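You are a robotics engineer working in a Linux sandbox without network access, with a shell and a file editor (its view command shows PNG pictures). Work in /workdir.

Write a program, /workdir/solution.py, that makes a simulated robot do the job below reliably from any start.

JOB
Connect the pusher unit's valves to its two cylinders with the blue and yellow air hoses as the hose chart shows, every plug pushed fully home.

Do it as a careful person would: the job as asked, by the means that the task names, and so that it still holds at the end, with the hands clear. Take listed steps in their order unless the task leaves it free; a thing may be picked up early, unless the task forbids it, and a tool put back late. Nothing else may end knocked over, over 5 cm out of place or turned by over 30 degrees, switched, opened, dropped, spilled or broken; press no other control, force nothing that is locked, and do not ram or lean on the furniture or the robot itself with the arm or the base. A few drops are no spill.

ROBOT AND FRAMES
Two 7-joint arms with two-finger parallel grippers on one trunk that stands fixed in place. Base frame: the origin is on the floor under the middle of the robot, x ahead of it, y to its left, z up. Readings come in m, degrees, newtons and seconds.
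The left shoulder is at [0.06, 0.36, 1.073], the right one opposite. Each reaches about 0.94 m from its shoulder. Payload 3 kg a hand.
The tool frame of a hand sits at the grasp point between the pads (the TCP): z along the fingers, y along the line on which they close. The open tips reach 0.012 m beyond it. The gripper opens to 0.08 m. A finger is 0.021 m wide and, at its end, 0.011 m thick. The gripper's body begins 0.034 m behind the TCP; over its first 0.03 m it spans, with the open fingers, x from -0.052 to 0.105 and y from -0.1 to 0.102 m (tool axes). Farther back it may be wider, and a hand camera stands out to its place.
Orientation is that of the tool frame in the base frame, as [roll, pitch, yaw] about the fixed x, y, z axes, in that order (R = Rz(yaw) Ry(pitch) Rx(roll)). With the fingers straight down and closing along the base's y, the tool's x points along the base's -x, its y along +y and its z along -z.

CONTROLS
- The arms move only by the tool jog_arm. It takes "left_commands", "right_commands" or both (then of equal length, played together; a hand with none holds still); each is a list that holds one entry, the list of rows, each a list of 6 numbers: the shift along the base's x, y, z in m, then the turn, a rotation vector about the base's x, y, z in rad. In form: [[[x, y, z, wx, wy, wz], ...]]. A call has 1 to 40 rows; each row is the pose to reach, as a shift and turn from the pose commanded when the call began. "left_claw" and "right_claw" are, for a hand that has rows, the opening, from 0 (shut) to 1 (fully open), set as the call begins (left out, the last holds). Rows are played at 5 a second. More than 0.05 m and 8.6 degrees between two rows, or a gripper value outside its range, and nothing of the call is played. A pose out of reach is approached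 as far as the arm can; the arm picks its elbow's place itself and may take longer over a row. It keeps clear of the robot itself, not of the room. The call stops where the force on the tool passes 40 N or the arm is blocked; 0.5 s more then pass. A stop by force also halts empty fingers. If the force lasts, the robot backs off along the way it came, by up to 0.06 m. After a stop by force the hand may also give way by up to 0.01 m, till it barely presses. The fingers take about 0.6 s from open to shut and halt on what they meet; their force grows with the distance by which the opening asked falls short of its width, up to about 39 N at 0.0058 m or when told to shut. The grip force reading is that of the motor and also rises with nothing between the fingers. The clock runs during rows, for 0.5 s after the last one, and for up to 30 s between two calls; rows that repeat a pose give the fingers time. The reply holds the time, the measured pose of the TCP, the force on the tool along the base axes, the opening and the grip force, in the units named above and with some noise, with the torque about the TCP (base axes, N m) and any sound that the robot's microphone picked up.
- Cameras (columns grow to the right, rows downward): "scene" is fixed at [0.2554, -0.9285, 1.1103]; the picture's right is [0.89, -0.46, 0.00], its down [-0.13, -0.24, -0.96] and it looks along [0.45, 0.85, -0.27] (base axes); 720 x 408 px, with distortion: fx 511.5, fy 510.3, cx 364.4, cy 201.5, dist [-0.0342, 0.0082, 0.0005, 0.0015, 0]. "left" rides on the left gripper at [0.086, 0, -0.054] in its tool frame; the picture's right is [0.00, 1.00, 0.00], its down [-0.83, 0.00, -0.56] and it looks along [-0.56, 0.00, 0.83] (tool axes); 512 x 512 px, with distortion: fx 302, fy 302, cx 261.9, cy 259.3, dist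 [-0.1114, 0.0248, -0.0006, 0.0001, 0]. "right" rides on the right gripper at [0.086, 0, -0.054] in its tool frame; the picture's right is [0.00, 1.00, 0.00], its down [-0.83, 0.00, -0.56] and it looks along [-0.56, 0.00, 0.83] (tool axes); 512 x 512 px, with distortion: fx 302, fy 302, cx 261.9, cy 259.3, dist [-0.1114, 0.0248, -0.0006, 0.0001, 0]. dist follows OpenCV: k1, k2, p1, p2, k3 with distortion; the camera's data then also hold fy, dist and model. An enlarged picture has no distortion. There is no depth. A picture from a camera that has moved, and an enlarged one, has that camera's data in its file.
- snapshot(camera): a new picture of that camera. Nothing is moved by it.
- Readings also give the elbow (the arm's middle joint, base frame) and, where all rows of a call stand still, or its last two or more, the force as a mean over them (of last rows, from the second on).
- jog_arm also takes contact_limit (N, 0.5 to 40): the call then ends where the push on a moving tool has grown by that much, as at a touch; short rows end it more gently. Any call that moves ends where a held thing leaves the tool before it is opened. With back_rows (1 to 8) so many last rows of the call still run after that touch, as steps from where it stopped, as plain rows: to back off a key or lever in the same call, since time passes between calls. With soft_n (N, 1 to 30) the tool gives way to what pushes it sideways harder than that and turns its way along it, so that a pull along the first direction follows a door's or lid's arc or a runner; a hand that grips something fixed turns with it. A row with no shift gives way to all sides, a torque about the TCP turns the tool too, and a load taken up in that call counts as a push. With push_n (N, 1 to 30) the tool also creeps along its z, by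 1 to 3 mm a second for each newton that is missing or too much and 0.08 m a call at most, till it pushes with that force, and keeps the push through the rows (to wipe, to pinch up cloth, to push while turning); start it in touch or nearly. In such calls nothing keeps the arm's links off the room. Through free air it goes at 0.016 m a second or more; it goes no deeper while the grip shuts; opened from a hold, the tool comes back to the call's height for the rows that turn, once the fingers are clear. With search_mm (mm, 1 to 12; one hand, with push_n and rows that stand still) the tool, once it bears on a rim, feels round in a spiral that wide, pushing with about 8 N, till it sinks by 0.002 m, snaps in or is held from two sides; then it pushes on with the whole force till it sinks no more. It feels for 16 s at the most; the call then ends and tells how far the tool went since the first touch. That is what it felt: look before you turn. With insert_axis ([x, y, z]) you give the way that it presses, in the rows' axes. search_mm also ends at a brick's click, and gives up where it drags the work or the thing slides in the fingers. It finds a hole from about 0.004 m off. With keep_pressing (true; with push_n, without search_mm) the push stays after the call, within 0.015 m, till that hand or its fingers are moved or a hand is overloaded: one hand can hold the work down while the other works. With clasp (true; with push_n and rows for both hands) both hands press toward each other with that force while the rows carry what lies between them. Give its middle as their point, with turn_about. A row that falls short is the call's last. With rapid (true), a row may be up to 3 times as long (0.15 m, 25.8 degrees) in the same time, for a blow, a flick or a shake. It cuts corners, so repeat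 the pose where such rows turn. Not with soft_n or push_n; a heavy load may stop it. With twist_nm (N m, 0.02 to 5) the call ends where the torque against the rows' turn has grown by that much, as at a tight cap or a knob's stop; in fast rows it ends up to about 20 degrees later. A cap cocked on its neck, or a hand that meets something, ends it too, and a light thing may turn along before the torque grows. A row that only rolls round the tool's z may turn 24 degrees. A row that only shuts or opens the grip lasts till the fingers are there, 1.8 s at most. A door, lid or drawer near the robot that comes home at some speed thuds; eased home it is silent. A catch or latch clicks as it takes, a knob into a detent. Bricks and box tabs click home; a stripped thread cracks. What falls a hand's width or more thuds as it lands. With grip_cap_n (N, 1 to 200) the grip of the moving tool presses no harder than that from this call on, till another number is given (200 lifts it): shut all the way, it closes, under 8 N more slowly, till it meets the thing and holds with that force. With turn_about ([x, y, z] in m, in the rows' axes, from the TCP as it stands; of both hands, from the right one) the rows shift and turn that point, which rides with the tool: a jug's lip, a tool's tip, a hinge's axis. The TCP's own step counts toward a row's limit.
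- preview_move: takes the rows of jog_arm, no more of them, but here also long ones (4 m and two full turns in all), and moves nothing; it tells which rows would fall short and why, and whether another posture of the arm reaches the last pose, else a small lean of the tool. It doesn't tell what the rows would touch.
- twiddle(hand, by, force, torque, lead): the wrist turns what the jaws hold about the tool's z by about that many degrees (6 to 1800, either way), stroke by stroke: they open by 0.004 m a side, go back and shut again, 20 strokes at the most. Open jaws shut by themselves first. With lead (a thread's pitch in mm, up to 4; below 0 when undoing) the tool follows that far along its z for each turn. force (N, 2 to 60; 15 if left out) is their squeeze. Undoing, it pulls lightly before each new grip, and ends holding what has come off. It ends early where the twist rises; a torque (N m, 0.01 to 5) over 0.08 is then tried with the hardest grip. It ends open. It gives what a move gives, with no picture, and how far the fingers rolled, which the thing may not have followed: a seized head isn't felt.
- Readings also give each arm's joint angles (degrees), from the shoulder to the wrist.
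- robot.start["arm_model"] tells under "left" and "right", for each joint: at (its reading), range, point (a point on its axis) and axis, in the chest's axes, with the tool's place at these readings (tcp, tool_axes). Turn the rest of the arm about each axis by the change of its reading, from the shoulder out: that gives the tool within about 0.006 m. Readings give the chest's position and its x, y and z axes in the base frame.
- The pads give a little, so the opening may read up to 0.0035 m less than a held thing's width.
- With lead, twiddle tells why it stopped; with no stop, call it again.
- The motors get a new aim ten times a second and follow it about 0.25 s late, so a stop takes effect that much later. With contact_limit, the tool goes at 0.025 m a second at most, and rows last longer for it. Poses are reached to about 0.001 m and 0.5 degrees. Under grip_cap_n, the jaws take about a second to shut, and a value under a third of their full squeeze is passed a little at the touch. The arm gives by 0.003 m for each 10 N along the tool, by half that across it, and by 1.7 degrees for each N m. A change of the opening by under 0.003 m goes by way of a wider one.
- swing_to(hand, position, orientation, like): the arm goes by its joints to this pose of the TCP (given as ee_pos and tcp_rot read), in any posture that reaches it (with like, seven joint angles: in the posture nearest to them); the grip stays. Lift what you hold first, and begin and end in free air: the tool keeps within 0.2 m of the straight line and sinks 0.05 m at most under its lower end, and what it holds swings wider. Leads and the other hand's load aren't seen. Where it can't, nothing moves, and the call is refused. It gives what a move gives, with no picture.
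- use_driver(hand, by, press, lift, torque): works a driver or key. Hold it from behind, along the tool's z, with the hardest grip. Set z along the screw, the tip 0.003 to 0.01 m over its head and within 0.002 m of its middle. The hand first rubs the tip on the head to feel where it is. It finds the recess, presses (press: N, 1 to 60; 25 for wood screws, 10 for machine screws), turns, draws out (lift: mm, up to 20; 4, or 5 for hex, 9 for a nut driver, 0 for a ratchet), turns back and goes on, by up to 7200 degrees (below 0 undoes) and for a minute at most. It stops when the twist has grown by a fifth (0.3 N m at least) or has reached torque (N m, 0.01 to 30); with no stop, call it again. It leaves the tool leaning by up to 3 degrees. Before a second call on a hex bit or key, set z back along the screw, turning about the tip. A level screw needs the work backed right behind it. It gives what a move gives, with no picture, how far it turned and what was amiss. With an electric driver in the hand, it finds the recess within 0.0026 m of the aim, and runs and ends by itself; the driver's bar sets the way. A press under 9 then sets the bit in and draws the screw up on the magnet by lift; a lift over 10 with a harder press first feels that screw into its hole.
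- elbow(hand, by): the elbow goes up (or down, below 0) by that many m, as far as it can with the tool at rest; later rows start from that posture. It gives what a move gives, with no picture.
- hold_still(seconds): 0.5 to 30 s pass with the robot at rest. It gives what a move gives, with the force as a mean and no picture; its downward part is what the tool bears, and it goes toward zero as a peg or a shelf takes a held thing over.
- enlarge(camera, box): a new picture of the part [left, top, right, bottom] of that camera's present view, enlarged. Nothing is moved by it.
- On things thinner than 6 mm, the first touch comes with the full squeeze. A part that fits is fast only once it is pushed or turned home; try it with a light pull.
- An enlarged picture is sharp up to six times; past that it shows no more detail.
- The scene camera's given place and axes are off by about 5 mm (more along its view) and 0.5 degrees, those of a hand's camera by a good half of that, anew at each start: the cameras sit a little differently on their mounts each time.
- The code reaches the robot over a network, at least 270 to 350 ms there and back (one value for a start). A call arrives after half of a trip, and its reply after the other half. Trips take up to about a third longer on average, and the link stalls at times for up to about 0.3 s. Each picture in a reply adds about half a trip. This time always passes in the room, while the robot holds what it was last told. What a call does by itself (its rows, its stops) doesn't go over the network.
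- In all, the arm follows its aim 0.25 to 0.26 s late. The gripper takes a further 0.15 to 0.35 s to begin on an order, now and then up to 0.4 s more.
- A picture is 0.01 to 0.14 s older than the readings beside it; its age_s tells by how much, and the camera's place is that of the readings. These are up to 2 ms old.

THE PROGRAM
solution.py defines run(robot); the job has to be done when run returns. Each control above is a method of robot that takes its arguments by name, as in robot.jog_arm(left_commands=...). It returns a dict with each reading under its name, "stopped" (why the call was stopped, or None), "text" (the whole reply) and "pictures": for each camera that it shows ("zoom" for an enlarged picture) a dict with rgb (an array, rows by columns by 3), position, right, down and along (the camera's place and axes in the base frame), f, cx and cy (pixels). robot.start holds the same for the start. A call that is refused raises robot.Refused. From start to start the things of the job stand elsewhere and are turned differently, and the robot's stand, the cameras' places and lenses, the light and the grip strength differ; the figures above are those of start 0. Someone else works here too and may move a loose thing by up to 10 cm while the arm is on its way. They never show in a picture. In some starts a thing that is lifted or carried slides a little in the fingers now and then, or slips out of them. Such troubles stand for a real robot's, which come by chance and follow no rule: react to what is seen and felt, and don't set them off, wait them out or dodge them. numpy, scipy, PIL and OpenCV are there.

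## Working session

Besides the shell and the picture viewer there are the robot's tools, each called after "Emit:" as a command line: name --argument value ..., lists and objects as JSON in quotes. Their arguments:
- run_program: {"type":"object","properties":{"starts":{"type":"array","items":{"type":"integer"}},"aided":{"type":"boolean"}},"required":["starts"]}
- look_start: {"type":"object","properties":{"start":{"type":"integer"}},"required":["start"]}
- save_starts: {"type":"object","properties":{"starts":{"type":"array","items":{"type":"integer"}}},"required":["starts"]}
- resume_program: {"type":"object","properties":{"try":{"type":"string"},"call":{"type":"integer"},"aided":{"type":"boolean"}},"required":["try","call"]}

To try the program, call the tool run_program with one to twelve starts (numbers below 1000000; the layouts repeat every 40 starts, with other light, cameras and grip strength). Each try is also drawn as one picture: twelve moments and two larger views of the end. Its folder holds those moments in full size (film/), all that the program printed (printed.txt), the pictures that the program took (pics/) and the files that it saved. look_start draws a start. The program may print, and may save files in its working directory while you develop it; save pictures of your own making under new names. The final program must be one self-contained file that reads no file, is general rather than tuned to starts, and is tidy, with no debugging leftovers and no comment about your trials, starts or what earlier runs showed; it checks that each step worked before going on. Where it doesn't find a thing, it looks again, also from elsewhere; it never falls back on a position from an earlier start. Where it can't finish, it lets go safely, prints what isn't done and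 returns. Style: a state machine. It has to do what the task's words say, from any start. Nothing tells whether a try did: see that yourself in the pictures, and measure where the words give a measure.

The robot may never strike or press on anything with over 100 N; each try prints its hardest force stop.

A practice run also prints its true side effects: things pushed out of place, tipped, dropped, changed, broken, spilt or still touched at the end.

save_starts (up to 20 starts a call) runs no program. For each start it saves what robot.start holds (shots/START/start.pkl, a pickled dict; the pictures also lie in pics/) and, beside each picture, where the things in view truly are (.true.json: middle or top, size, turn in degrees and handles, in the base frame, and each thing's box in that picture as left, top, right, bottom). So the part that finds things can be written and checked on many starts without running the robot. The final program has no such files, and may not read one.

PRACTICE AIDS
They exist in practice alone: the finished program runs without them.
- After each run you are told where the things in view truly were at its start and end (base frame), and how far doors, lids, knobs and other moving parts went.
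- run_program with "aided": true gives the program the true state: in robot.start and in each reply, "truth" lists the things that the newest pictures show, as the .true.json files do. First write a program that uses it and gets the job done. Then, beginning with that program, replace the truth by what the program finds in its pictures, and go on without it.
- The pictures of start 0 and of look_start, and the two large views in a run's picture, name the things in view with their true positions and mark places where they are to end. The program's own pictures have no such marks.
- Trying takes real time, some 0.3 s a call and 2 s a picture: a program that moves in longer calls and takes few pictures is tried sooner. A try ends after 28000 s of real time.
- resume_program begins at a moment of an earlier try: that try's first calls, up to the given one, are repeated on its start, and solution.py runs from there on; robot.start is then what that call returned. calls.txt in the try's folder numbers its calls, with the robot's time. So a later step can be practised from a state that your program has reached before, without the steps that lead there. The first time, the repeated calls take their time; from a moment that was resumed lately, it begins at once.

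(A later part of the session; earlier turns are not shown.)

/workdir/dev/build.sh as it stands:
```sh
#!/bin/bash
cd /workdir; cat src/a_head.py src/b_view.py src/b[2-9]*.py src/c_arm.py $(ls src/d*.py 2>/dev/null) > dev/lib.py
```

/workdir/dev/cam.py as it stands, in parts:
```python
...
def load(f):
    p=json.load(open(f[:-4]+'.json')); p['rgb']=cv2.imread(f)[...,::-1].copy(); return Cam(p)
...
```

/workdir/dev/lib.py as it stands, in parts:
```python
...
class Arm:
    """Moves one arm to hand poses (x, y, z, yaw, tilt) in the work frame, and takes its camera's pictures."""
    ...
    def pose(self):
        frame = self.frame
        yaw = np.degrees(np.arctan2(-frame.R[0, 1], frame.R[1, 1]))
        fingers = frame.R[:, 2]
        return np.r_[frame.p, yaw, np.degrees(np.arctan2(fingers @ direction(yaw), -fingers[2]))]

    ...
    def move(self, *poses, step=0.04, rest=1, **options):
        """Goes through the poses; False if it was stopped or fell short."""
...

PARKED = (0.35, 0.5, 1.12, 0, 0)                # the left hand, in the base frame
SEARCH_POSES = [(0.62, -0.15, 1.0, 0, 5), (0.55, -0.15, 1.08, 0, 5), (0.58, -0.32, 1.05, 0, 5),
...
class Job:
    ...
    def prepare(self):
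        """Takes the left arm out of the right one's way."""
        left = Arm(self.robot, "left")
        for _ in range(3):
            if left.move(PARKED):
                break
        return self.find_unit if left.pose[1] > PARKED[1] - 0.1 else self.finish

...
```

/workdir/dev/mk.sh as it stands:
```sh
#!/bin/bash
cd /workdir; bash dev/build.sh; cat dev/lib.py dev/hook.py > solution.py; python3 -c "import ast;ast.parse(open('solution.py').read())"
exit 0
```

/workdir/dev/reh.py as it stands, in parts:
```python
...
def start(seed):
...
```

View /workdir/runs/036_start72/film.png

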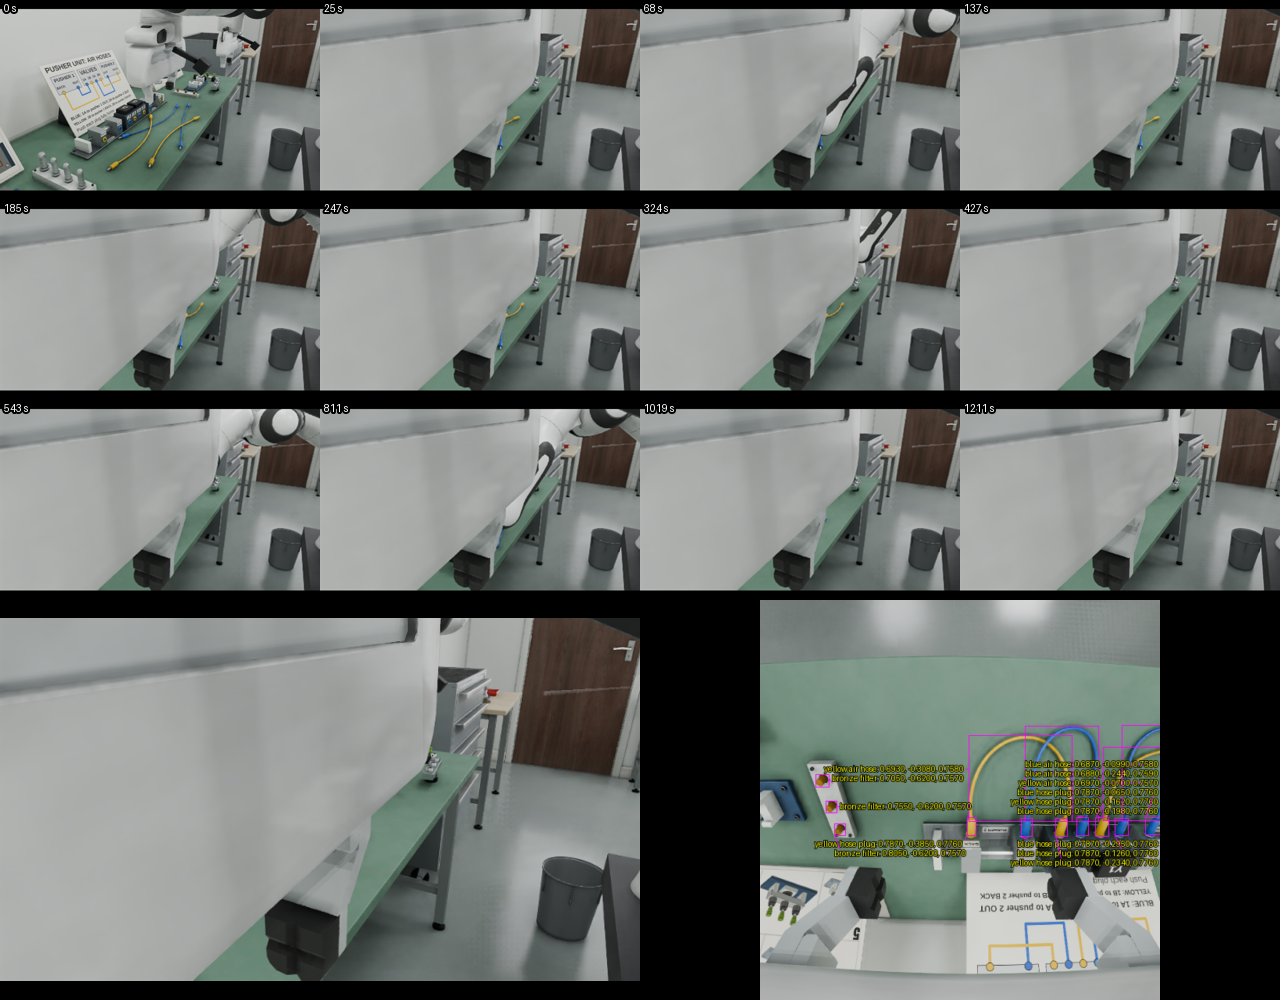

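```bash
cd /workdir; cp -r src src_036; cp dev/lib.py dev/lib_036.py; python3 dev/logv.py runs/036_start72; ls runs/036_start72/pics | sort -n | tail -10; tail -32 runs/036_start72/log.txt | cut -c1-220
```

```text
430_zoom.json
430_zoom.png
440_right.json
440_right.png
442_right.json
442_right.png
444_right.json
444_right.png
446_right.json
446_right.png
   play 380 12 -> [-0.1588, 0.3328, -0.0198] [85.2, 20.0] at [-0.158, 0.3325, -0.0202] [85.1, 20.0] w 0.0216 F [-0.1, 0.6, -1.0] {'contact_limit': 4} t 1166.3  
grip (call 380)
   play 381 4 -> [-0.158, 0.3325, -0.0202] [85.1, 20.0] at [-0.1581, 0.3326, -0.0203] [85.1, 20.0] w 0.0126 F [0.5, 0.2, 0.5] {'right_claw': 0.0} t 1168.1  
carry (call 381)
   play 382 20 -> [-0.073, 0.115, 0.035] [0.0, 20.0] at [-0.0737, 0.1156, 0.0344] [0.1, 20.1] w 0.0126 F [0.0, -0.1, -0.8] {'contact_limit': 10} t 1180.6  
inspect (call 382)
   play 383 5 -> [-0.046, 0.115, 0.0197] [0.0, 20.0] at [-0.045, 0.1141, 0.0202] [0.0, 19.9] w 0.0126 F [1.2, -0.1, -0.4] {'contact_limit': 8} t 1182.8  
   view 93 call 384
   held: d [-0.0, 1.4, -0.7] tip [-0.0, 1.4, -0.8] dp -0.4 q 0.68
line_up (call 384)
   play 385 4 -> [-0.0401, 0.1136, 0.0082] [0.0, 20.4] at [-0.0408, 0.1143, 0.0101] [0.0, 20.4] w 0.0126 F [0.0, -0.6, 0.4] {'contact_limit': 5} t 1186.4  
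   play 386 3 -> [-0.0401, 0.1136, 0.0082] [0.0, 20.4] at [-0.0402, 0.113, 0.0077] [0.0, 20.4] w 0.0126 F [0.3, 0.3, -0.1] {'contact_limit': 5} t 1187.8  
   play 387 3 -> [-0.0401, 0.1136, 0.0082] [0.0, 20.4] at [-0.0394, 0.1135, 0.0077] [0.1, 20.4] w 0.0126 F [-0.1, -0.6, -0.1] {'contact_limit': 5} t 1189.2  
push (call 387)
   play 388 27 -> [-0.0091, 0.1136, 0.0082] [0.0, 20.4] at [-0.018, 0.1141, 0.0084] [-0.2, 20.6] w 0.0126 F [-2.9, -0.7, 2.4] {'contact_limit': 17} t 1194.8 stopped in row 24 (right hand): the force on the tool changed b
test_hold (call 388)
   play 389 19 -> [-0.032, 0.1141, 0.0084] [-0.2, 20.6] at [-0.0181, 0.1141, 0.0084] [-0.1, 20.6] w 0.0126 F [0.5, 0.0, 0.4] {'contact_limit': 5} t 1196.5 stopped in row 5 (right hand): the force on the tool changed by a
release (call 389)
   play 390 4 -> [-0.0181, 0.1141, 0.0084] [-0.1, 20.6] at [-0.0181, 0.114, 0.0071] [-0.1, 20.6] w 0.0219 F [-0.2, 0.2, -0.4] {'right_claw': 0.27499999999999997} t 1198.6  
   play 391 8 -> [-0.0181, 0.114, 0.11] [-0.1, 20.6] at [-0.0184, 0.114, 0.1109] [-0.1, 20.5] w 0.0219 F [-0.4, -0.4, 0.0] {} t 1201.1  
survey (call 391)
   play 392 7 -> [-0.17, 0.22, 0.235] [0.0, 0.0] at [-0.1691, 0.2192, 0.2338] [0.0, 0.2] w 0.0798 F [0.6, -0.7, 0.1] {'right_claw': 1.0} t 1203.3  
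   view 94 call 393
   play 394 5 -> [-0.1, 0.08, 0.21] [0.0, -15.0] at [-0.1016, 0.0798, 0.2089] [-0.1, -15.3] w 0.0798 F [0.1, 0.3, 0.1] {'right_claw': 1.0} t 1205.7  
   view 95 call 395
   play 396 5 -> [-0.1, -0.08, 0.21] [0.0, -15.0] at [-0.0983, -0.0806, 0.2098] [-0.0, -14.9] w 0.0798 F [-1.1, -0.9, 0.2] {'right_claw': 1.0} t 1208.0  
   view 96 call 397
   play 398 5 -> [-0.17, -0.22, 0.235] [0.0, 0.0] at [-0.171, -0.2166, 0.2373] [0.2, 0.0] w 0.0798 F [0.3, -1.0, -0.2] {'right_claw': 1.0} t 1210.5  
   view 97 call 399
   hoses [(0, ('pusher 1 OUT', '1A'), 11, False, True), (0, ('pusher 2 OUT', '2A'), 11, False, True), (1, ('pusher 1 BACK', '1B'), 14, False, True), (1, ('2B', 'pusher 2 BACK'), 9, False, True)] cpu 14.3
plan (call 399)
finish (call 399)
```

```bash
cd /workdir; python3 - <<'E'
import json,glob,numpy as np,pickle,os
rows=[]
for f in glob.glob('runs/0[23]*_start*/pics/000_scene.json')+glob.glob('shots/*/pics/000_scene.json'):
    d=json.load(open(f)); p=np.array(d['position']); rows.append((round(float(np.linalg.norm(p-[0.35,0.5,1.2])),3),p.round(2).tolist(),f.split('/')[1]))
rows.sort()
for r in rows[:25]: print(r)
print(len(rows))
import cv2
a=[cv2.imread('runs/036_start72/pics/%d_right.png'%k) for k in (440,442)]
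cv2.imwrite('dev/m.png',np.hstack(a))
E
```

```text
(0.057, [0.33, 0.55, 1.22], '030_start40')
(0.063, [0.34, 0.56, 1.2], '22')
(0.065, [0.3, 0.54, 1.21], '020_start32')
(0.065, [0.3, 0.54, 1.21], '32')
(0.067, [0.3, 0.54, 1.2], '036_start72')
(0.069, [0.29, 0.54, 1.2], '036_start81')
(0.075, [0.33, 0.57, 1.18], '035_start65')
(0.078, [0.29, 0.52, 1.24], '032_start48')
(0.088, [0.33, 0.58, 1.16], '20')
(0.101, [0.29, 0.58, 1.22], '035_start69')
(0.104, [0.31, 0.6, 1.21], '7')
(0.106, [0.25, 0.53, 1.17], '035_start67')
(0.106, [0.33, 0.6, 1.21], '19')
(0.109, [0.24, 0.52, 1.2], '10')
(0.114, [0.26, 0.54, 1.15], '025_start4')
(0.114, [0.26, 0.54, 1.15], '4')
(0.115, [0.37, 0.59, 1.13], '036_start80')
(0.117, [0.32, 0.58, 1.12], '036_start74')
(0.12, [0.24, 0.49, 1.25], '032_start85')
(0.12, [0.25, 0.57, 1.2], '025_start28')
(0.12, [0.25, 0.57, 1.2], '031_start28')
(0.12, [0.25, 0.57, 1.2], '28')
(0.126, [0.24, 0.55, 1.23], '020_start31')
(0.126, [0.24, 0.55, 1.23], '021_start31')
(0.126, [0.24, 0.55, 1.23], '31')
110
```

View /workdir/dev/m.png

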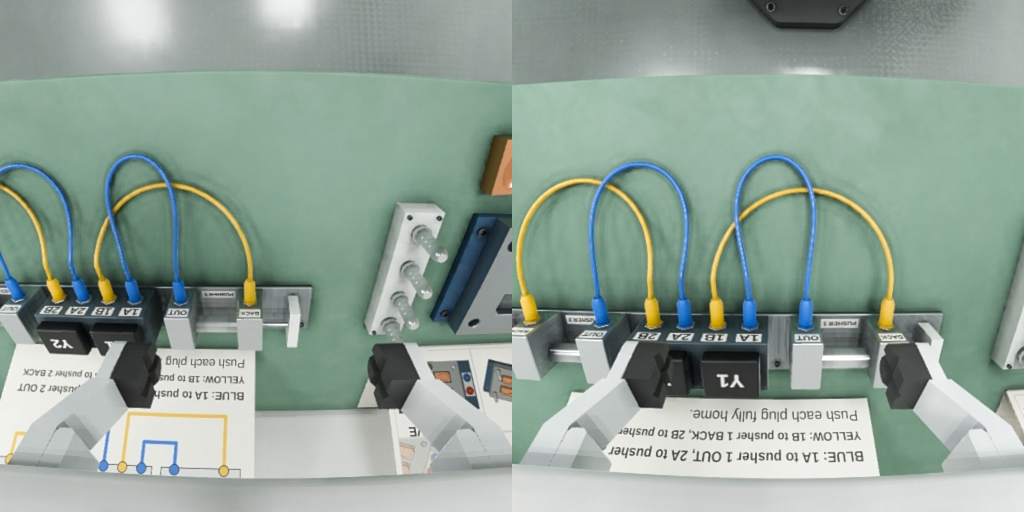

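```bash
cd /workdir; python3 - <<'E'
import json,glob,numpy as np,pickle,os,re
P={}
for f in glob.glob('runs/0[23]*_start*/pics/000_scene.json')+glob.glob('shots/*/pics/000_scene.json'):
    d=json.load(open(f)); n=int(re.findall(r'(\d+)/pics',f)[0].split('start')[-1]); P[n]=np.array(d['position'])
A=np.array(list(P.values()))
for n in sorted(P,key=lambda n:P[n][1]): print(n,P[n].round(2).tolist(),end='; ')
print()
for n in (0,1,2,3,4,5,6,7,8,9,10,11,12):
    s=pickle.load(open(f'shots/{n}/start.pkl','rb')); print(n,s['left_ee_pos'],s['left_elbow'],s['right_ee_pos'])
E
grep -h -A2 "^prepare" runs/036_start72/log.txt | cut -c1-200; head -5 runs/036_start72/calls.txt | cut -c1-300
```

```text
13 [0.54, -0.99, 1.24]; 15 [0.41, -0.98, 1.1]; 66 [0.35, -0.97, 1.07]; 49 [0.48, -0.96, 1.06]; 18 [0.52, -0.96, 1.14]; 26 [0.3, -0.95, 1.06]; 75 [0.38, -0.95, 1.07]; 46 [0.35, -0.93, 1.14]; 9 [0.44, -0.93, 1.17]; 0 [0.26, -0.93, 1.11]; 16 [0.28, -0.93, 1.11]; 55 [0.31, -0.92, 1.07]; 36 [0.23, -0.92, 1.11]; 14 [0.26, -0.91, 1.14]; 60 [0.31, -0.91, 1.11]; 63 [0.3, -0.91, 1.11]; 37 [0.17, -0.88, 1.16]; 52 [0.33, -0.88, 1.19]; 45 [0.19, -0.87, 1.21]; 23 [0.22, -0.86, 1.13]; 2 [0.23, -0.86, 1.15]; 61 [0.22, -0.86, 1.27]; 71 [0.25, -0.83, 1.09]; 78 [0.45, -0.81, 1.46]; 1 [0.08, -0.79, 1.15]; 38 [0.13, -0.78, 1.25]; 94 [0.08, -0.75, 1.21]; 35 [0.07, -0.7, 1.21]; 79 [0.08, -0.7, 1.24]; 76 [0.52, -0.4, 1.76]; 56 [0.46, -0.39, 1.74]; 11 [0.5, -0.37, 1.74]; 53 [0.15, 0.43, 1.26]; 6 [0.16, 0.45, 1.23]; 39 [0.14, 0.47, 1.26]; 85 [0.24, 0.49, 1.25]; 64 [0.16, 0.49, 1.1]; 29 [0.2, 0.5, 1.28]; 41 [0.19, 0.51, 1.1]; 10 [0.24, 0.52, 1.2]; 48 [0.29, 0.52, 1.24]; 24 [0.21, 0.53, 1.1]; 54 [0.22, 0.53, 1.13]; 67 [0.25, 0.53, 1.17]; 58 [0.22, 0.53, 1.11]; 32 [0.3, 0.54, 1.21]; 81 [0.29, 0.54, 1.2]; 4 [0.26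, 0.54, 1.15]; 72 [0.3, 0.54, 1.2]; 40 [0.33, 0.55, 1.22]; 5 [0.26, 0.55, 1.11]; 31 [0.24, 0.55, 1.23]; 57 [0.21, 0.56, 1.17]; 22 [0.34, 0.56, 1.2]; 77 [0.28, 0.56, 1.09]; 17 [0.19, 0.56, 1.11]; 12 [0.27, 0.57, 1.08]; 65 [0.33, 0.57, 1.18]; 28 [0.25, 0.57, 1.2]; 62 [0.29, 0.57, 1.08]; 20 [0.33, 0.58, 1.16]; 69 [0.29, 0.58, 1.22]; 74 [0.32, 0.58, 1.12]; 73 [0.32, 0.58, 1.1]; 80 [0.37, 0.59, 1.13]; 8 [0.34, 0.59, 1.08]; 33 [0.34, 0.6, 1.1]; 7 [0.31, 0.6, 1.21]; 44 [0.39, 0.6, 1.13]; 42 [0.24, 0.6, 1.06]; 19 [0.33, 0.6, 1.21]; 27 [0.35, 0.61, 1.05]; 21 [0.41, 0.61, 1.09]; 30 [0.44, 0.61, 1.14]; 34 [0.41, 0.62, 1.09]; 25 [0.39, 0.62, 1.07]; 51 [0.49, 0.62, 1.17]; 50 [0.45, 0.63, 1.09]; 68 [0.37, 0.64, 1.16]; 70 [0.5, 0.64, 1.06]; 3 [0.38, 0.65, 1.11]; 47 [0.34, 0.65, 1.06]; 43 [0.51, 0.65, 1.21]; 59 [0.39, 0.66, 1.08]; 
0 [0.4089, 0.0388, 1.0524] [0.0236, 0.2803, 1.3872] [0.4259, -0.2993, 1.0436]
1 [0.4788, 0.0782, 1.065] [0.0957, 0.3282, 1.3943] [0.4673, -0.3072, 1.1108]
2 [0.4057, 0.0627, 1.0956] [0.0366, 0.35, 1.3991] [0.4483, -0.2654, 1.0231]
3 [0.6265, 0.1711, 1.1114] [0.1726, 0.3222, 1.3746] [0.4374, -0.2813, 1.0824]
4 [0.4073, 0.0508, 1.0469] [0.0137, 0.2825, 1.3878] [0.4518, -0.3082, 1.0594]
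5 [0.5763, 0.1256, 1.0801] [0.1477, 0.3199, 1.3853] [0.4433, -0.2945, 1.0404]
6 [0.5466, 0.0873, 1.1219] [0.1325, 0.3186, 1.3869] [0.5292, -0.3682, 1.0483]
7 [0.6221, 0.1666, 1.0488] [0.1877, 0.3243, 1.3726] [0.4806, -0.264, 1.018]
8 [0.4086, 0.0391, 1.07] [0.0234, 0.2948, 1.3916] [0.4808, -0.3308, 1.0375]
9 [0.622, 0.1042, 1.0474] [0.2006, 0.3045, 1.3584] [0.504, -0.4013, 1.06]
10 [0.4094, 0.0319, 1.0867] [0.044, 0.3246, 1.3964] [0.5253, -0.4621, 1.0477]
11 [0.6786, 0.1306, 1.0738] [0.2345, 0.2973, 1.343] [0.4999, -0.3473, 1.0325]
12 [0.5778, 0.0421, 1.0624] [0.1802, 0.2882, 1.3689] [0.4567, -0.3204, 1.0883]
prepare (call 0)
   play 1 12 -> [0.35, 0.5, 1.12] [0.0, 0.0] at [0.3494, 0.5005, 1.1193] [-0.0, 0.1] w 0.0802 F [0.4, -0.6, -0.4] {} t 3.1  
find_unit (call 1)
1 3.1 s jog_arm
2 5.4 s jog_arm
3 5.7 s snapshot
4 8.2 s jog_arm
5 8.6 s snapshot
```

```bash
cd /workdir; python3 - <<'E'
p='src/d_job.py'; s=open(p).read()
a="PARKED = (0.35, 0.5, 1.12, 0, 0)                # the left hand, in the base frame"
b="PARKED = (0.48, 0.42, 1.48, 0, 45)              # the left hand, in the base frame"
assert a in s
s=s.replace(a,b)
a='''"""Takes the left arm out of the right one's way."""'''
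b='''"""Raises the left arm out of the right one's way."""'''
assert a in s
s=s.replace(a,b)
open(p,'w').write(s)
E
bash dev/build.sh; cat dev/lib.py > solution.py; cat >> solution.py <<'E'


def run(robot):
    left = Arm(robot, "left")
    print(left.move(PARKED), left.pose.round(3), left.reply["left_elbow"], left.reply["left_joint angles"], left.reply["left_wrist_force"], left.reply["stopped"])
E
python3 - <<'E'
import pickle,glob,numpy as np
for n in range(40):
    try: s=pickle.load(open(f'/workdir/shots/{n}/start.pkl','rb'))
    except Exception as e: print(n,'-'); continue
    print(n,np.round(s['left_ee_pos'],2).tolist(),np.round(s['left_tcp_rot']).tolist(),np.round(s['left_joint angles']).astype(int).tolist())
E
```

```text
0 [0.41, 0.04, 1.05] [180.0, 0.0, -180.0] [-12, -19, 52, 134, 17, 59, 29]
1 [0.48, 0.08, 1.06] [180.0, 0.0, -180.0] [23, -7, 11, 128, 2, 59, 33]
2 [0.41, 0.06, 1.1] [-180.0, 0.0, -180.0] [27, -17, 12, 133, 4, 64, 37]
3 [0.63, 0.17, 1.11] [180.0, 0.0, -180.0] [12, 7, 6, 104, -1, 69, 19]
4 [0.41, 0.05, 1.05] [180.0, 0.0, 180.0] [-13, -20, 52, 136, 19, 59, 27]
5 [0.58, 0.13, 1.08] [-180.0, 0.0, -180.0] [18, 3, 6, 114, 0, 64, 25]
6 [0.55, 0.09, 1.12] [180.0, 0.0, -180.0] [22, 0, 7, 111, 0, 69, 29]
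7 [0.62, 0.17, 1.05] [180.0, 0.0, 180.0] [12, 9, 7, 110, -1, 61, 20]
8 [0.41, 0.04, 1.07] [180.0, 0.0, 180.0] [-6, -18, 46, 132, 15, 61, 31]
9 [0.62, 0.1, 1.05] [180.0, 0.0, 180.0] [19, 13, 6, 105, -1, 62, 25]
10 [0.41, 0.03, 1.09] [-180.0, 0.0, 180.0] [13, -14, 29, 130, 8, 63, 37]
11 [0.68, 0.13, 1.07] [-180.0, 0.0, 180.0] [18, 20, 2, 92, -1, 69, 21]
12 [0.58, 0.04, 1.06] [-180.0, 0.0, -180.0] [27, 11, 5, 106, -1, 63, 32]
13 [0.41, 0.05, 1.07] [180.0, 0.0, -180.0] [-8, -21, 46, 133, 17, 62, 29]
14 [0.63, 0.14, 1.02] [180.0, 0.0, -180.0] [16, 13, 5, 110, -1, 57, 22]
15 [0.57, 0.1, 1.09] [-180.0, 0.0, 180.0] [22, 4, 6, 110, 0, 66, 27]
16 [0.65, 0.03, 1.05] [180.0, 0.0, -180.0] [26, 22, 4, 90, -2, 67, 30]
17 [0.61, 0.17, 1.03] [-180.0, 0.0, 180.0] [12, 8, 7, 114, -1, 58, 20]
18 [0.68, 0.13, 1.07] [180.0, 0.0, 180.0] [16, 20, 5, 90, -2, 69, 21]
19 [0.61, 0.14, 1.02] [-180.0, 0.0, -180.0] [17, 10, 4, 113, -1, 57, 22]
20 [0.67, 0.11, 1.08] [180.0, 0.0, -180.0] [19, 20, 3, 91, -1, 70, 23]
21 [0.48, 0.04, 1.03] [180.0, 0.0, -180.0] [28, -1, 9, 126, 0, 54, 37]
22 [0.67, 0.16, 1.05] [-180.0, 0.0, -180.0] [13, 18, 6, 98, -2, 64, 20]
23 [0.48, 0.04, 1.03] [180.0, 0.0, 180.0] [29, 0, 8, 125, 0, 55, 37]
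24 [0.64, 0.04, 1.07] [180.0, 0.0, -180.0] [26, 21, 4, 90, -2, 69, 30]
25 [0.56, 0.12, 1.08] [-180.0, 0.0, 180.0] [21, 1, 5, 117, 0, 63, 26]
26 [0.48, 0.06, 1.02] [180.0, 0.0, -180.0] [31, -2, 4, 129, 0, 53, 35]
27 [0.48, 0.04, 1.02] [-180.0, 0.0, -180.0] [29, 1, 8, 126, 0, 54, 37]
28 [0.66, 0.16, 1.05] [180.0, 0.0, 180.0] [13, 15, 6, 102, -2, 63, 20]
29 [0.65, 0.13, 1.09] [-180.0, 0.0, 180.0] [17, 14, 5, 97, -1, 69, 22]
30 [0.63, 0.04, 1.08] [180.0, 0.0, 180.0] [26, 19, 4, 92, -1, 69, 30]
31 [0.6, 0.17, 1.08] [-180.0, 0.0, 180.0] [13, 3, 7, 114, 0, 63, 20]
32 [0.41, 0.03, 1.09] [180.0, 0.0, 180.0] [19, -14, 23, 130, 6, 63, 38]
33 [0.66, 0.16, 1.04] [-180.0, 0.0, -180.0] [13, 16, 6, 102, -2, 62, 20]
34 [0.65, 0.12, 1.06] [-180.0, 0.0, 180.0] [19, 16, 4, 98, -1, 65, 23]
35 [0.64, 0.15, 1.06] [180.0, 0.0, 180.0] [16, 13, 4, 103, -1, 64, 21]
36 [0.55, 0.04, 1.03] [180.0, 0.0, 180.0] [27, 8, 7, 114, -1, 57, 34]
37 [0.48, 0.05, 1.03] [-180.0, 0.0, 180.0] [32, -2, 4, 127, 0, 55, 36]
38 [0.41, 0.04, 1.06] [180.0, 0.0, -180.0] [-7, -18, 47, 134, 15, 60, 30]
39 [0.53, 0.1, 1.11] [180.0, 0.0, 180.0] [23, -3, 5, 116, 0, 67, 28]
```

Emit:
run_program --starts '[4,16,22,32]' --aided true

```text
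start 4: the program ran to its end; ended at 4 s after 1 calls; force stops 0; side effects: none; picture: runs/037_start4/film.png
truly, at the start (base frame, m): blue air hose middle [0.637, -0.288, 0.743]; blue hose plug middle [0.587, -0.103, 0.747], turned -165.0 degrees; blue hose plug middle [0.689, -0.473, 0.747], turned 15.0 degrees; yellow air hose middle [0.658, -0.111, 0.743]; yellow hose plug middle [0.672, 0.08, 0.747], turned 176.0 degrees; yellow hose plug middle [0.657, -0.303, 0.747], turned 3.0 degrees; blue air hose middle [0.7, -0.194, 0.746]; blue hose plug middle [0.789, -0.025, 0.747], turned 159.0 degrees; blue hose plug middle [0.587, -0.348, 0.747], turned -47.0 degrees; yellow air hose middle [0.703, -0.178, 0.745]; yellow hose plug middle [0.693, 0.013, 0.747], turned -177.0 degrees; yellow hose plug middle [0.719, -0.37, 0.747], turned 4.0 degrees; guide pillar middle [0.7, 0.225, 0.784], turned 0.0 degrees; cavity insert middle [0.62, 0.315, 0.752], turned 6.0 degrees
truly, at the end (base frame, m): blue air hose middle [0.637, -0.288, 0.743]; blue hose plug middle [0.587, -0.103, 0.747], turned -165.0 degrees; blue hose plug middle [0.689, -0.473, 0.747], turned 15.0 degrees; yellow air hose middle [0.658, -0.111, 0.743]; yellow hose plug middle [0.672, 0.08, 0.747], turned 176.0 degrees; yellow hose plug middle [0.657, -0.303, 0.747], turned 3.0 degrees; blue air hose middle [0.7, -0.194, 0.746]; blue hose plug middle [0.789, -0.025, 0.747], turned 159.0 degrees; blue hose plug middle [0.587, -0.348, 0.747], turned -47.0 degrees; yellow air hose middle [0.703, -0.178, 0.745]; yellow hose plug middle [0.693, 0.013, 0.747], turned -177.0 degrees; yellow hose plug middle [0.719, -0.37, 0.747], turned 4.0 degrees
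True [ 0.48   0.421  1.481 -0.171 45.   ] [-0.0622, 0.3243, 1.3749] [-14.9, -37.3, 1.9, 110.1, 11.7, 63.4, -14.1] [0.4, 0.3, 0.2] None

start 16: the program ran to its end; ended at 4 s after 1 calls; force stops 0; side effects: none; picture: runs/037_start16/film.png
truly, at the start (base frame, m): blue air hose middle [0.596, -0.086, 0.743]; blue hose plug middle [0.6, 0.106, 0.747], turned 179.0 degrees; blue hose plug middle [0.594, -0.278, 0.747], turned -1.0 degrees; yellow air hose middle [0.714, -0.118, 0.745]; yellow hose plug middle [0.646, 0.062, 0.747], turned 21.0 degrees; yellow hose plug middle [0.78, -0.298, 0.747], turned -159.0 degrees; blue air hose middle [0.676, -0.284, 0.743]; blue hose plug middle [0.655, -0.094, 0.747], turned -180.0 degrees; blue hose plug middle [0.72, -0.47, 0.747], turned 15.0 degrees; yellow air hose middle [0.697, -0.193, 0.745]; yellow hose plug middle [0.726, -0.004, 0.747], turned 174.0 degrees; yellow hose plug middle [0.646, -0.377, 0.747], turned -36.0 degrees; guide pillar middle [0.7, 0.225, 0.784], turned 0.0 degrees; guide pillar middle [0.75, 0.225, 0.784], turned 0.0 degrees; guide pillar middle [0.8, 0.225, 0.784], turned 0.0 degrees; thick guide pillar middle [0.85, 0.225, 0.784], turned 0.0 degrees
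truly, at the end (base frame, m): blue air hose middle [0.596, -0.086, 0.743]; blue hose plug middle [0.6, 0.106, 0.747], turned 179.0 degrees; blue hose plug middle [0.594, -0.278, 0.747], turned -1.0 degrees; yellow air hose middle [0.714, -0.118, 0.745]; yellow hose plug middle [0.646, 0.062, 0.747], turned 21.0 degrees; yellow hose plug middle [0.78, -0.298, 0.747], turned -159.0 degrees; blue air hose middle [0.676, -0.284, 0.743]; blue hose plug middle [0.655, -0.094, 0.747], turned -180.0 degrees; blue hose plug middle [0.72, -0.47, 0.747], turned 15.0 degrees; yellow air hose middle [0.697, -0.193, 0.745]; yellow hose plug middle [0.726, -0.004, 0.747], turned 174.0 degrees; yellow hose plug middle [0.646, -0.377, 0.747], turned -36.0 degrees; bronze filter middle [0.705, -0.62, 0.757], turned 0.0 degrees
True [ 0.479  0.421  1.479 -0.129 44.9  ] [-0.0711, 0.4195, 1.3686] [15.9, -39.7, -14.6, 110.4, -10.9, 63.2, 1.4] [0.6, 0.2, -0.4] None

start 22: the program ran to its end; ended at 4 s after 1 calls; force stops 0; side effects: none; picture: runs/037_start22/film.png
truly, at the start (base frame, m): blue air hose middle [0.575, -0.198, 0.743]; blue hose plug middle [0.578, -0.006, 0.747], turned 179.0 degrees; blue hose plug middle [0.573, -0.39, 0.747], turned -1.0 degrees; yellow air hose middle [0.712, -0.083, 0.743]; yellow hose plug middle [0.663, 0.103, 0.747], turned -165.0 degrees; yellow hose plug middle [0.762, -0.268, 0.747], turned 14.0 degrees; blue air hose middle [0.645, -0.262, 0.743]; blue hose plug middle [0.679, -0.073, 0.747], turned 170.0 degrees; blue hose plug middle [0.613, -0.451, 0.747], turned -10.0 degrees; yellow air hose middle [0.721, -0.278, 0.744]; yellow hose plug middle [0.736, -0.087, 0.747], turned -169.0 degrees; yellow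 hose plug middle [0.714, -0.47, 0.747], turned -2.0 degrees; guide pillar middle [0.7, 0.225, 0.784], turned 0.0 degrees; guide pillar middle [0.75, 0.225, 0.784], turned 0.0 degrees; guide pillar middle [0.8, 0.225, 0.784], turned 0.0 degrees; thick guide pillar middle [0.85, 0.225, 0.784], turned 0.0 degrees
truly, at the end (base frame, m): blue air hose middle [0.575, -0.198, 0.743]; blue hose plug middle [0.578, -0.006, 0.747], turned 179.0 degrees; blue hose plug middle [0.573, -0.39, 0.747], turned -1.0 degrees; yellow air hose middle [0.712, -0.083, 0.743]; yellow hose plug middle [0.663, 0.103, 0.747], turned -165.0 degrees; yellow hose plug middle [0.762, -0.268, 0.747], turned 14.0 degrees; blue air hose middle [0.645, -0.262, 0.743]; blue hose plug middle [0.679, -0.073, 0.747], turned 170.0 degrees; blue hose plug middle [0.613, -0.451, 0.747], turned -10.0 degrees; yellow air hose middle [0.721, -0.278, 0.744]; yellow hose plug middle [0.736, -0.087, 0.747], turned -169.0 degrees; yellow hose plug middle [0.714, -0.47, 0.747], turned -2.0 degrees; bronze filter middle [0.705, -0.62, 0.757], turned 0.0 degrees
True [ 0.48   0.42   1.479 -0.2   44.9  ] [-0.0709, 0.3881, 1.37] [5.5, -38.2, -9.1, 110.6, -3.0, 62.3, -3.9] [-0.2, -0.8, 0.3] None

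start 32: the program ran to its end; ended at 4 s after 1 calls; force stops 0; side effects: none; picture: runs/037_start32/film.png
truly, at the start (base frame, m): blue air hose middle [0.629, -0.287, 0.743]; blue hose plug middle [0.564, -0.106, 0.747], turned -159.0 degrees; blue hose plug middle [0.68, -0.471, 0.747], turned 11.0 degrees; yellow air hose middle [0.624, -0.159, 0.745]; yellow hose plug middle [0.607, 0.029, 0.747], turned -165.0 degrees; yellow hose plug middle [0.59, -0.346, 0.747], turned -30.0 degrees; blue air hose middle [0.728, -0.245, 0.743]; blue hose plug middle [0.781, -0.063, 0.747], turned 157.0 degrees; blue hose plug middle [0.725, -0.433, 0.747], turned 10.0 degrees; yellow air hose middle [0.713, -0.088, 0.745]; yellow hose plug middle [0.703, 0.1, 0.747], turned 175.0 degrees; yellow hose plug middle [0.78, -0.264, 0.747], turned 28.0 degrees; bronze filter middle [0.705, -0.62, 0.757], turned 0.0 degrees; bronze filter middle [0.755, -0.62, 0.757], turned 0.0 degrees; pick head body middle [0.625, -0.78, 0.769], turned -84.0 degrees; bronze filter middle [0.805, -0.62, 0.757], turned 0.0 degrees
truly, at the end (base frame, m): blue air hose middle [0.629, -0.287, 0.743]; blue hose plug middle [0.564, -0.106, 0.747], turned -159.0 degrees; blue hose plug middle [0.68, -0.471, 0.747], turned 11.0 degrees; yellow air hose middle [0.624, -0.159, 0.745]; yellow hose plug middle [0.607, 0.029, 0.747], turned -165.0 degrees; yellow hose plug middle [0.59, -0.346, 0.747], turned -30.0 degrees; blue air hose middle [0.728, -0.245, 0.743]; blue hose plug middle [0.781, -0.063, 0.747], turned 157.0 degrees; blue hose plug middle [0.725, -0.433, 0.747], turned 10.0 degrees; yellow air hose middle [0.713, -0.088, 0.745]; yellow hose plug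 middle [0.703, 0.1, 0.747], turned 175.0 degrees; yellow hose plug middle [0.78, -0.264, 0.747], turned 28.0 degrees; bronze filter middle [0.705, -0.62, 0.757], turned 0.0 degrees; bronze filter middle [0.755, -0.62, 0.757], turned 0.0 degrees; pick head body middle [0.625, -0.78, 0.769], turned -84.0 degrees; bronze filter middle [0.805, -0.62, 0.757], turned 0.0 degrees
True [ 0.478  0.424  1.482  0.171 45.   ] [-0.0709, 0.3978, 1.3719] [9.2, -38.7, -11.3, 110.1, -6.0, 63.0, -2.0] [0.4, -0.6, 0.2] None
```

View /workdir/runs/037_start32/film.png

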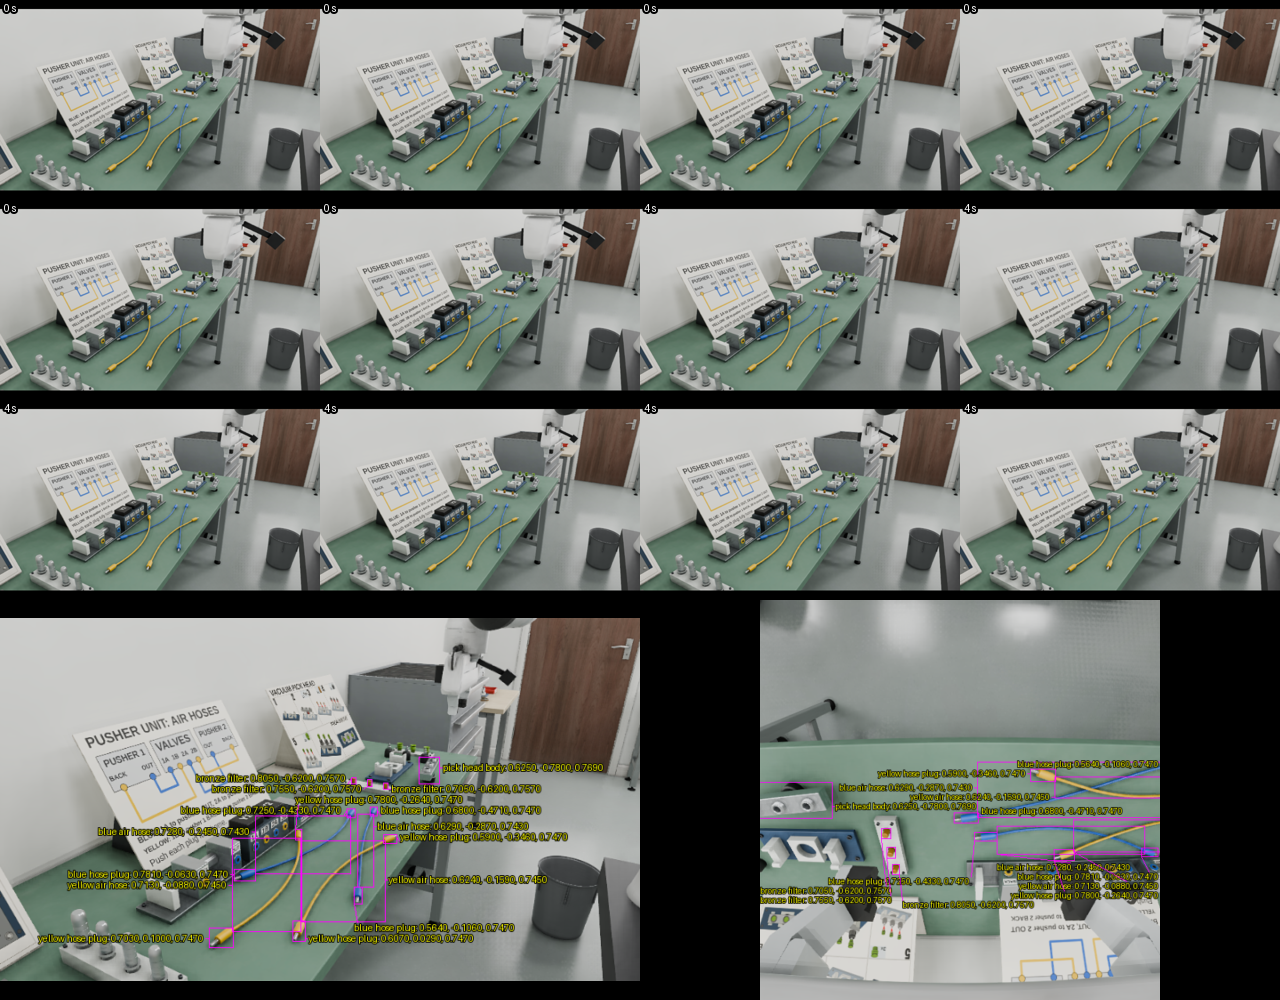

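```bash
cd /workdir; bash dev/mk.sh; tail -3 solution.py
```

```text
            self.held=p.moved(self.arm.frame.inverse()); _say('   inject',dy,dz,dp)
        return nxt
    _inspect.__name__='inspect'; Job.inspect=_inspect
```

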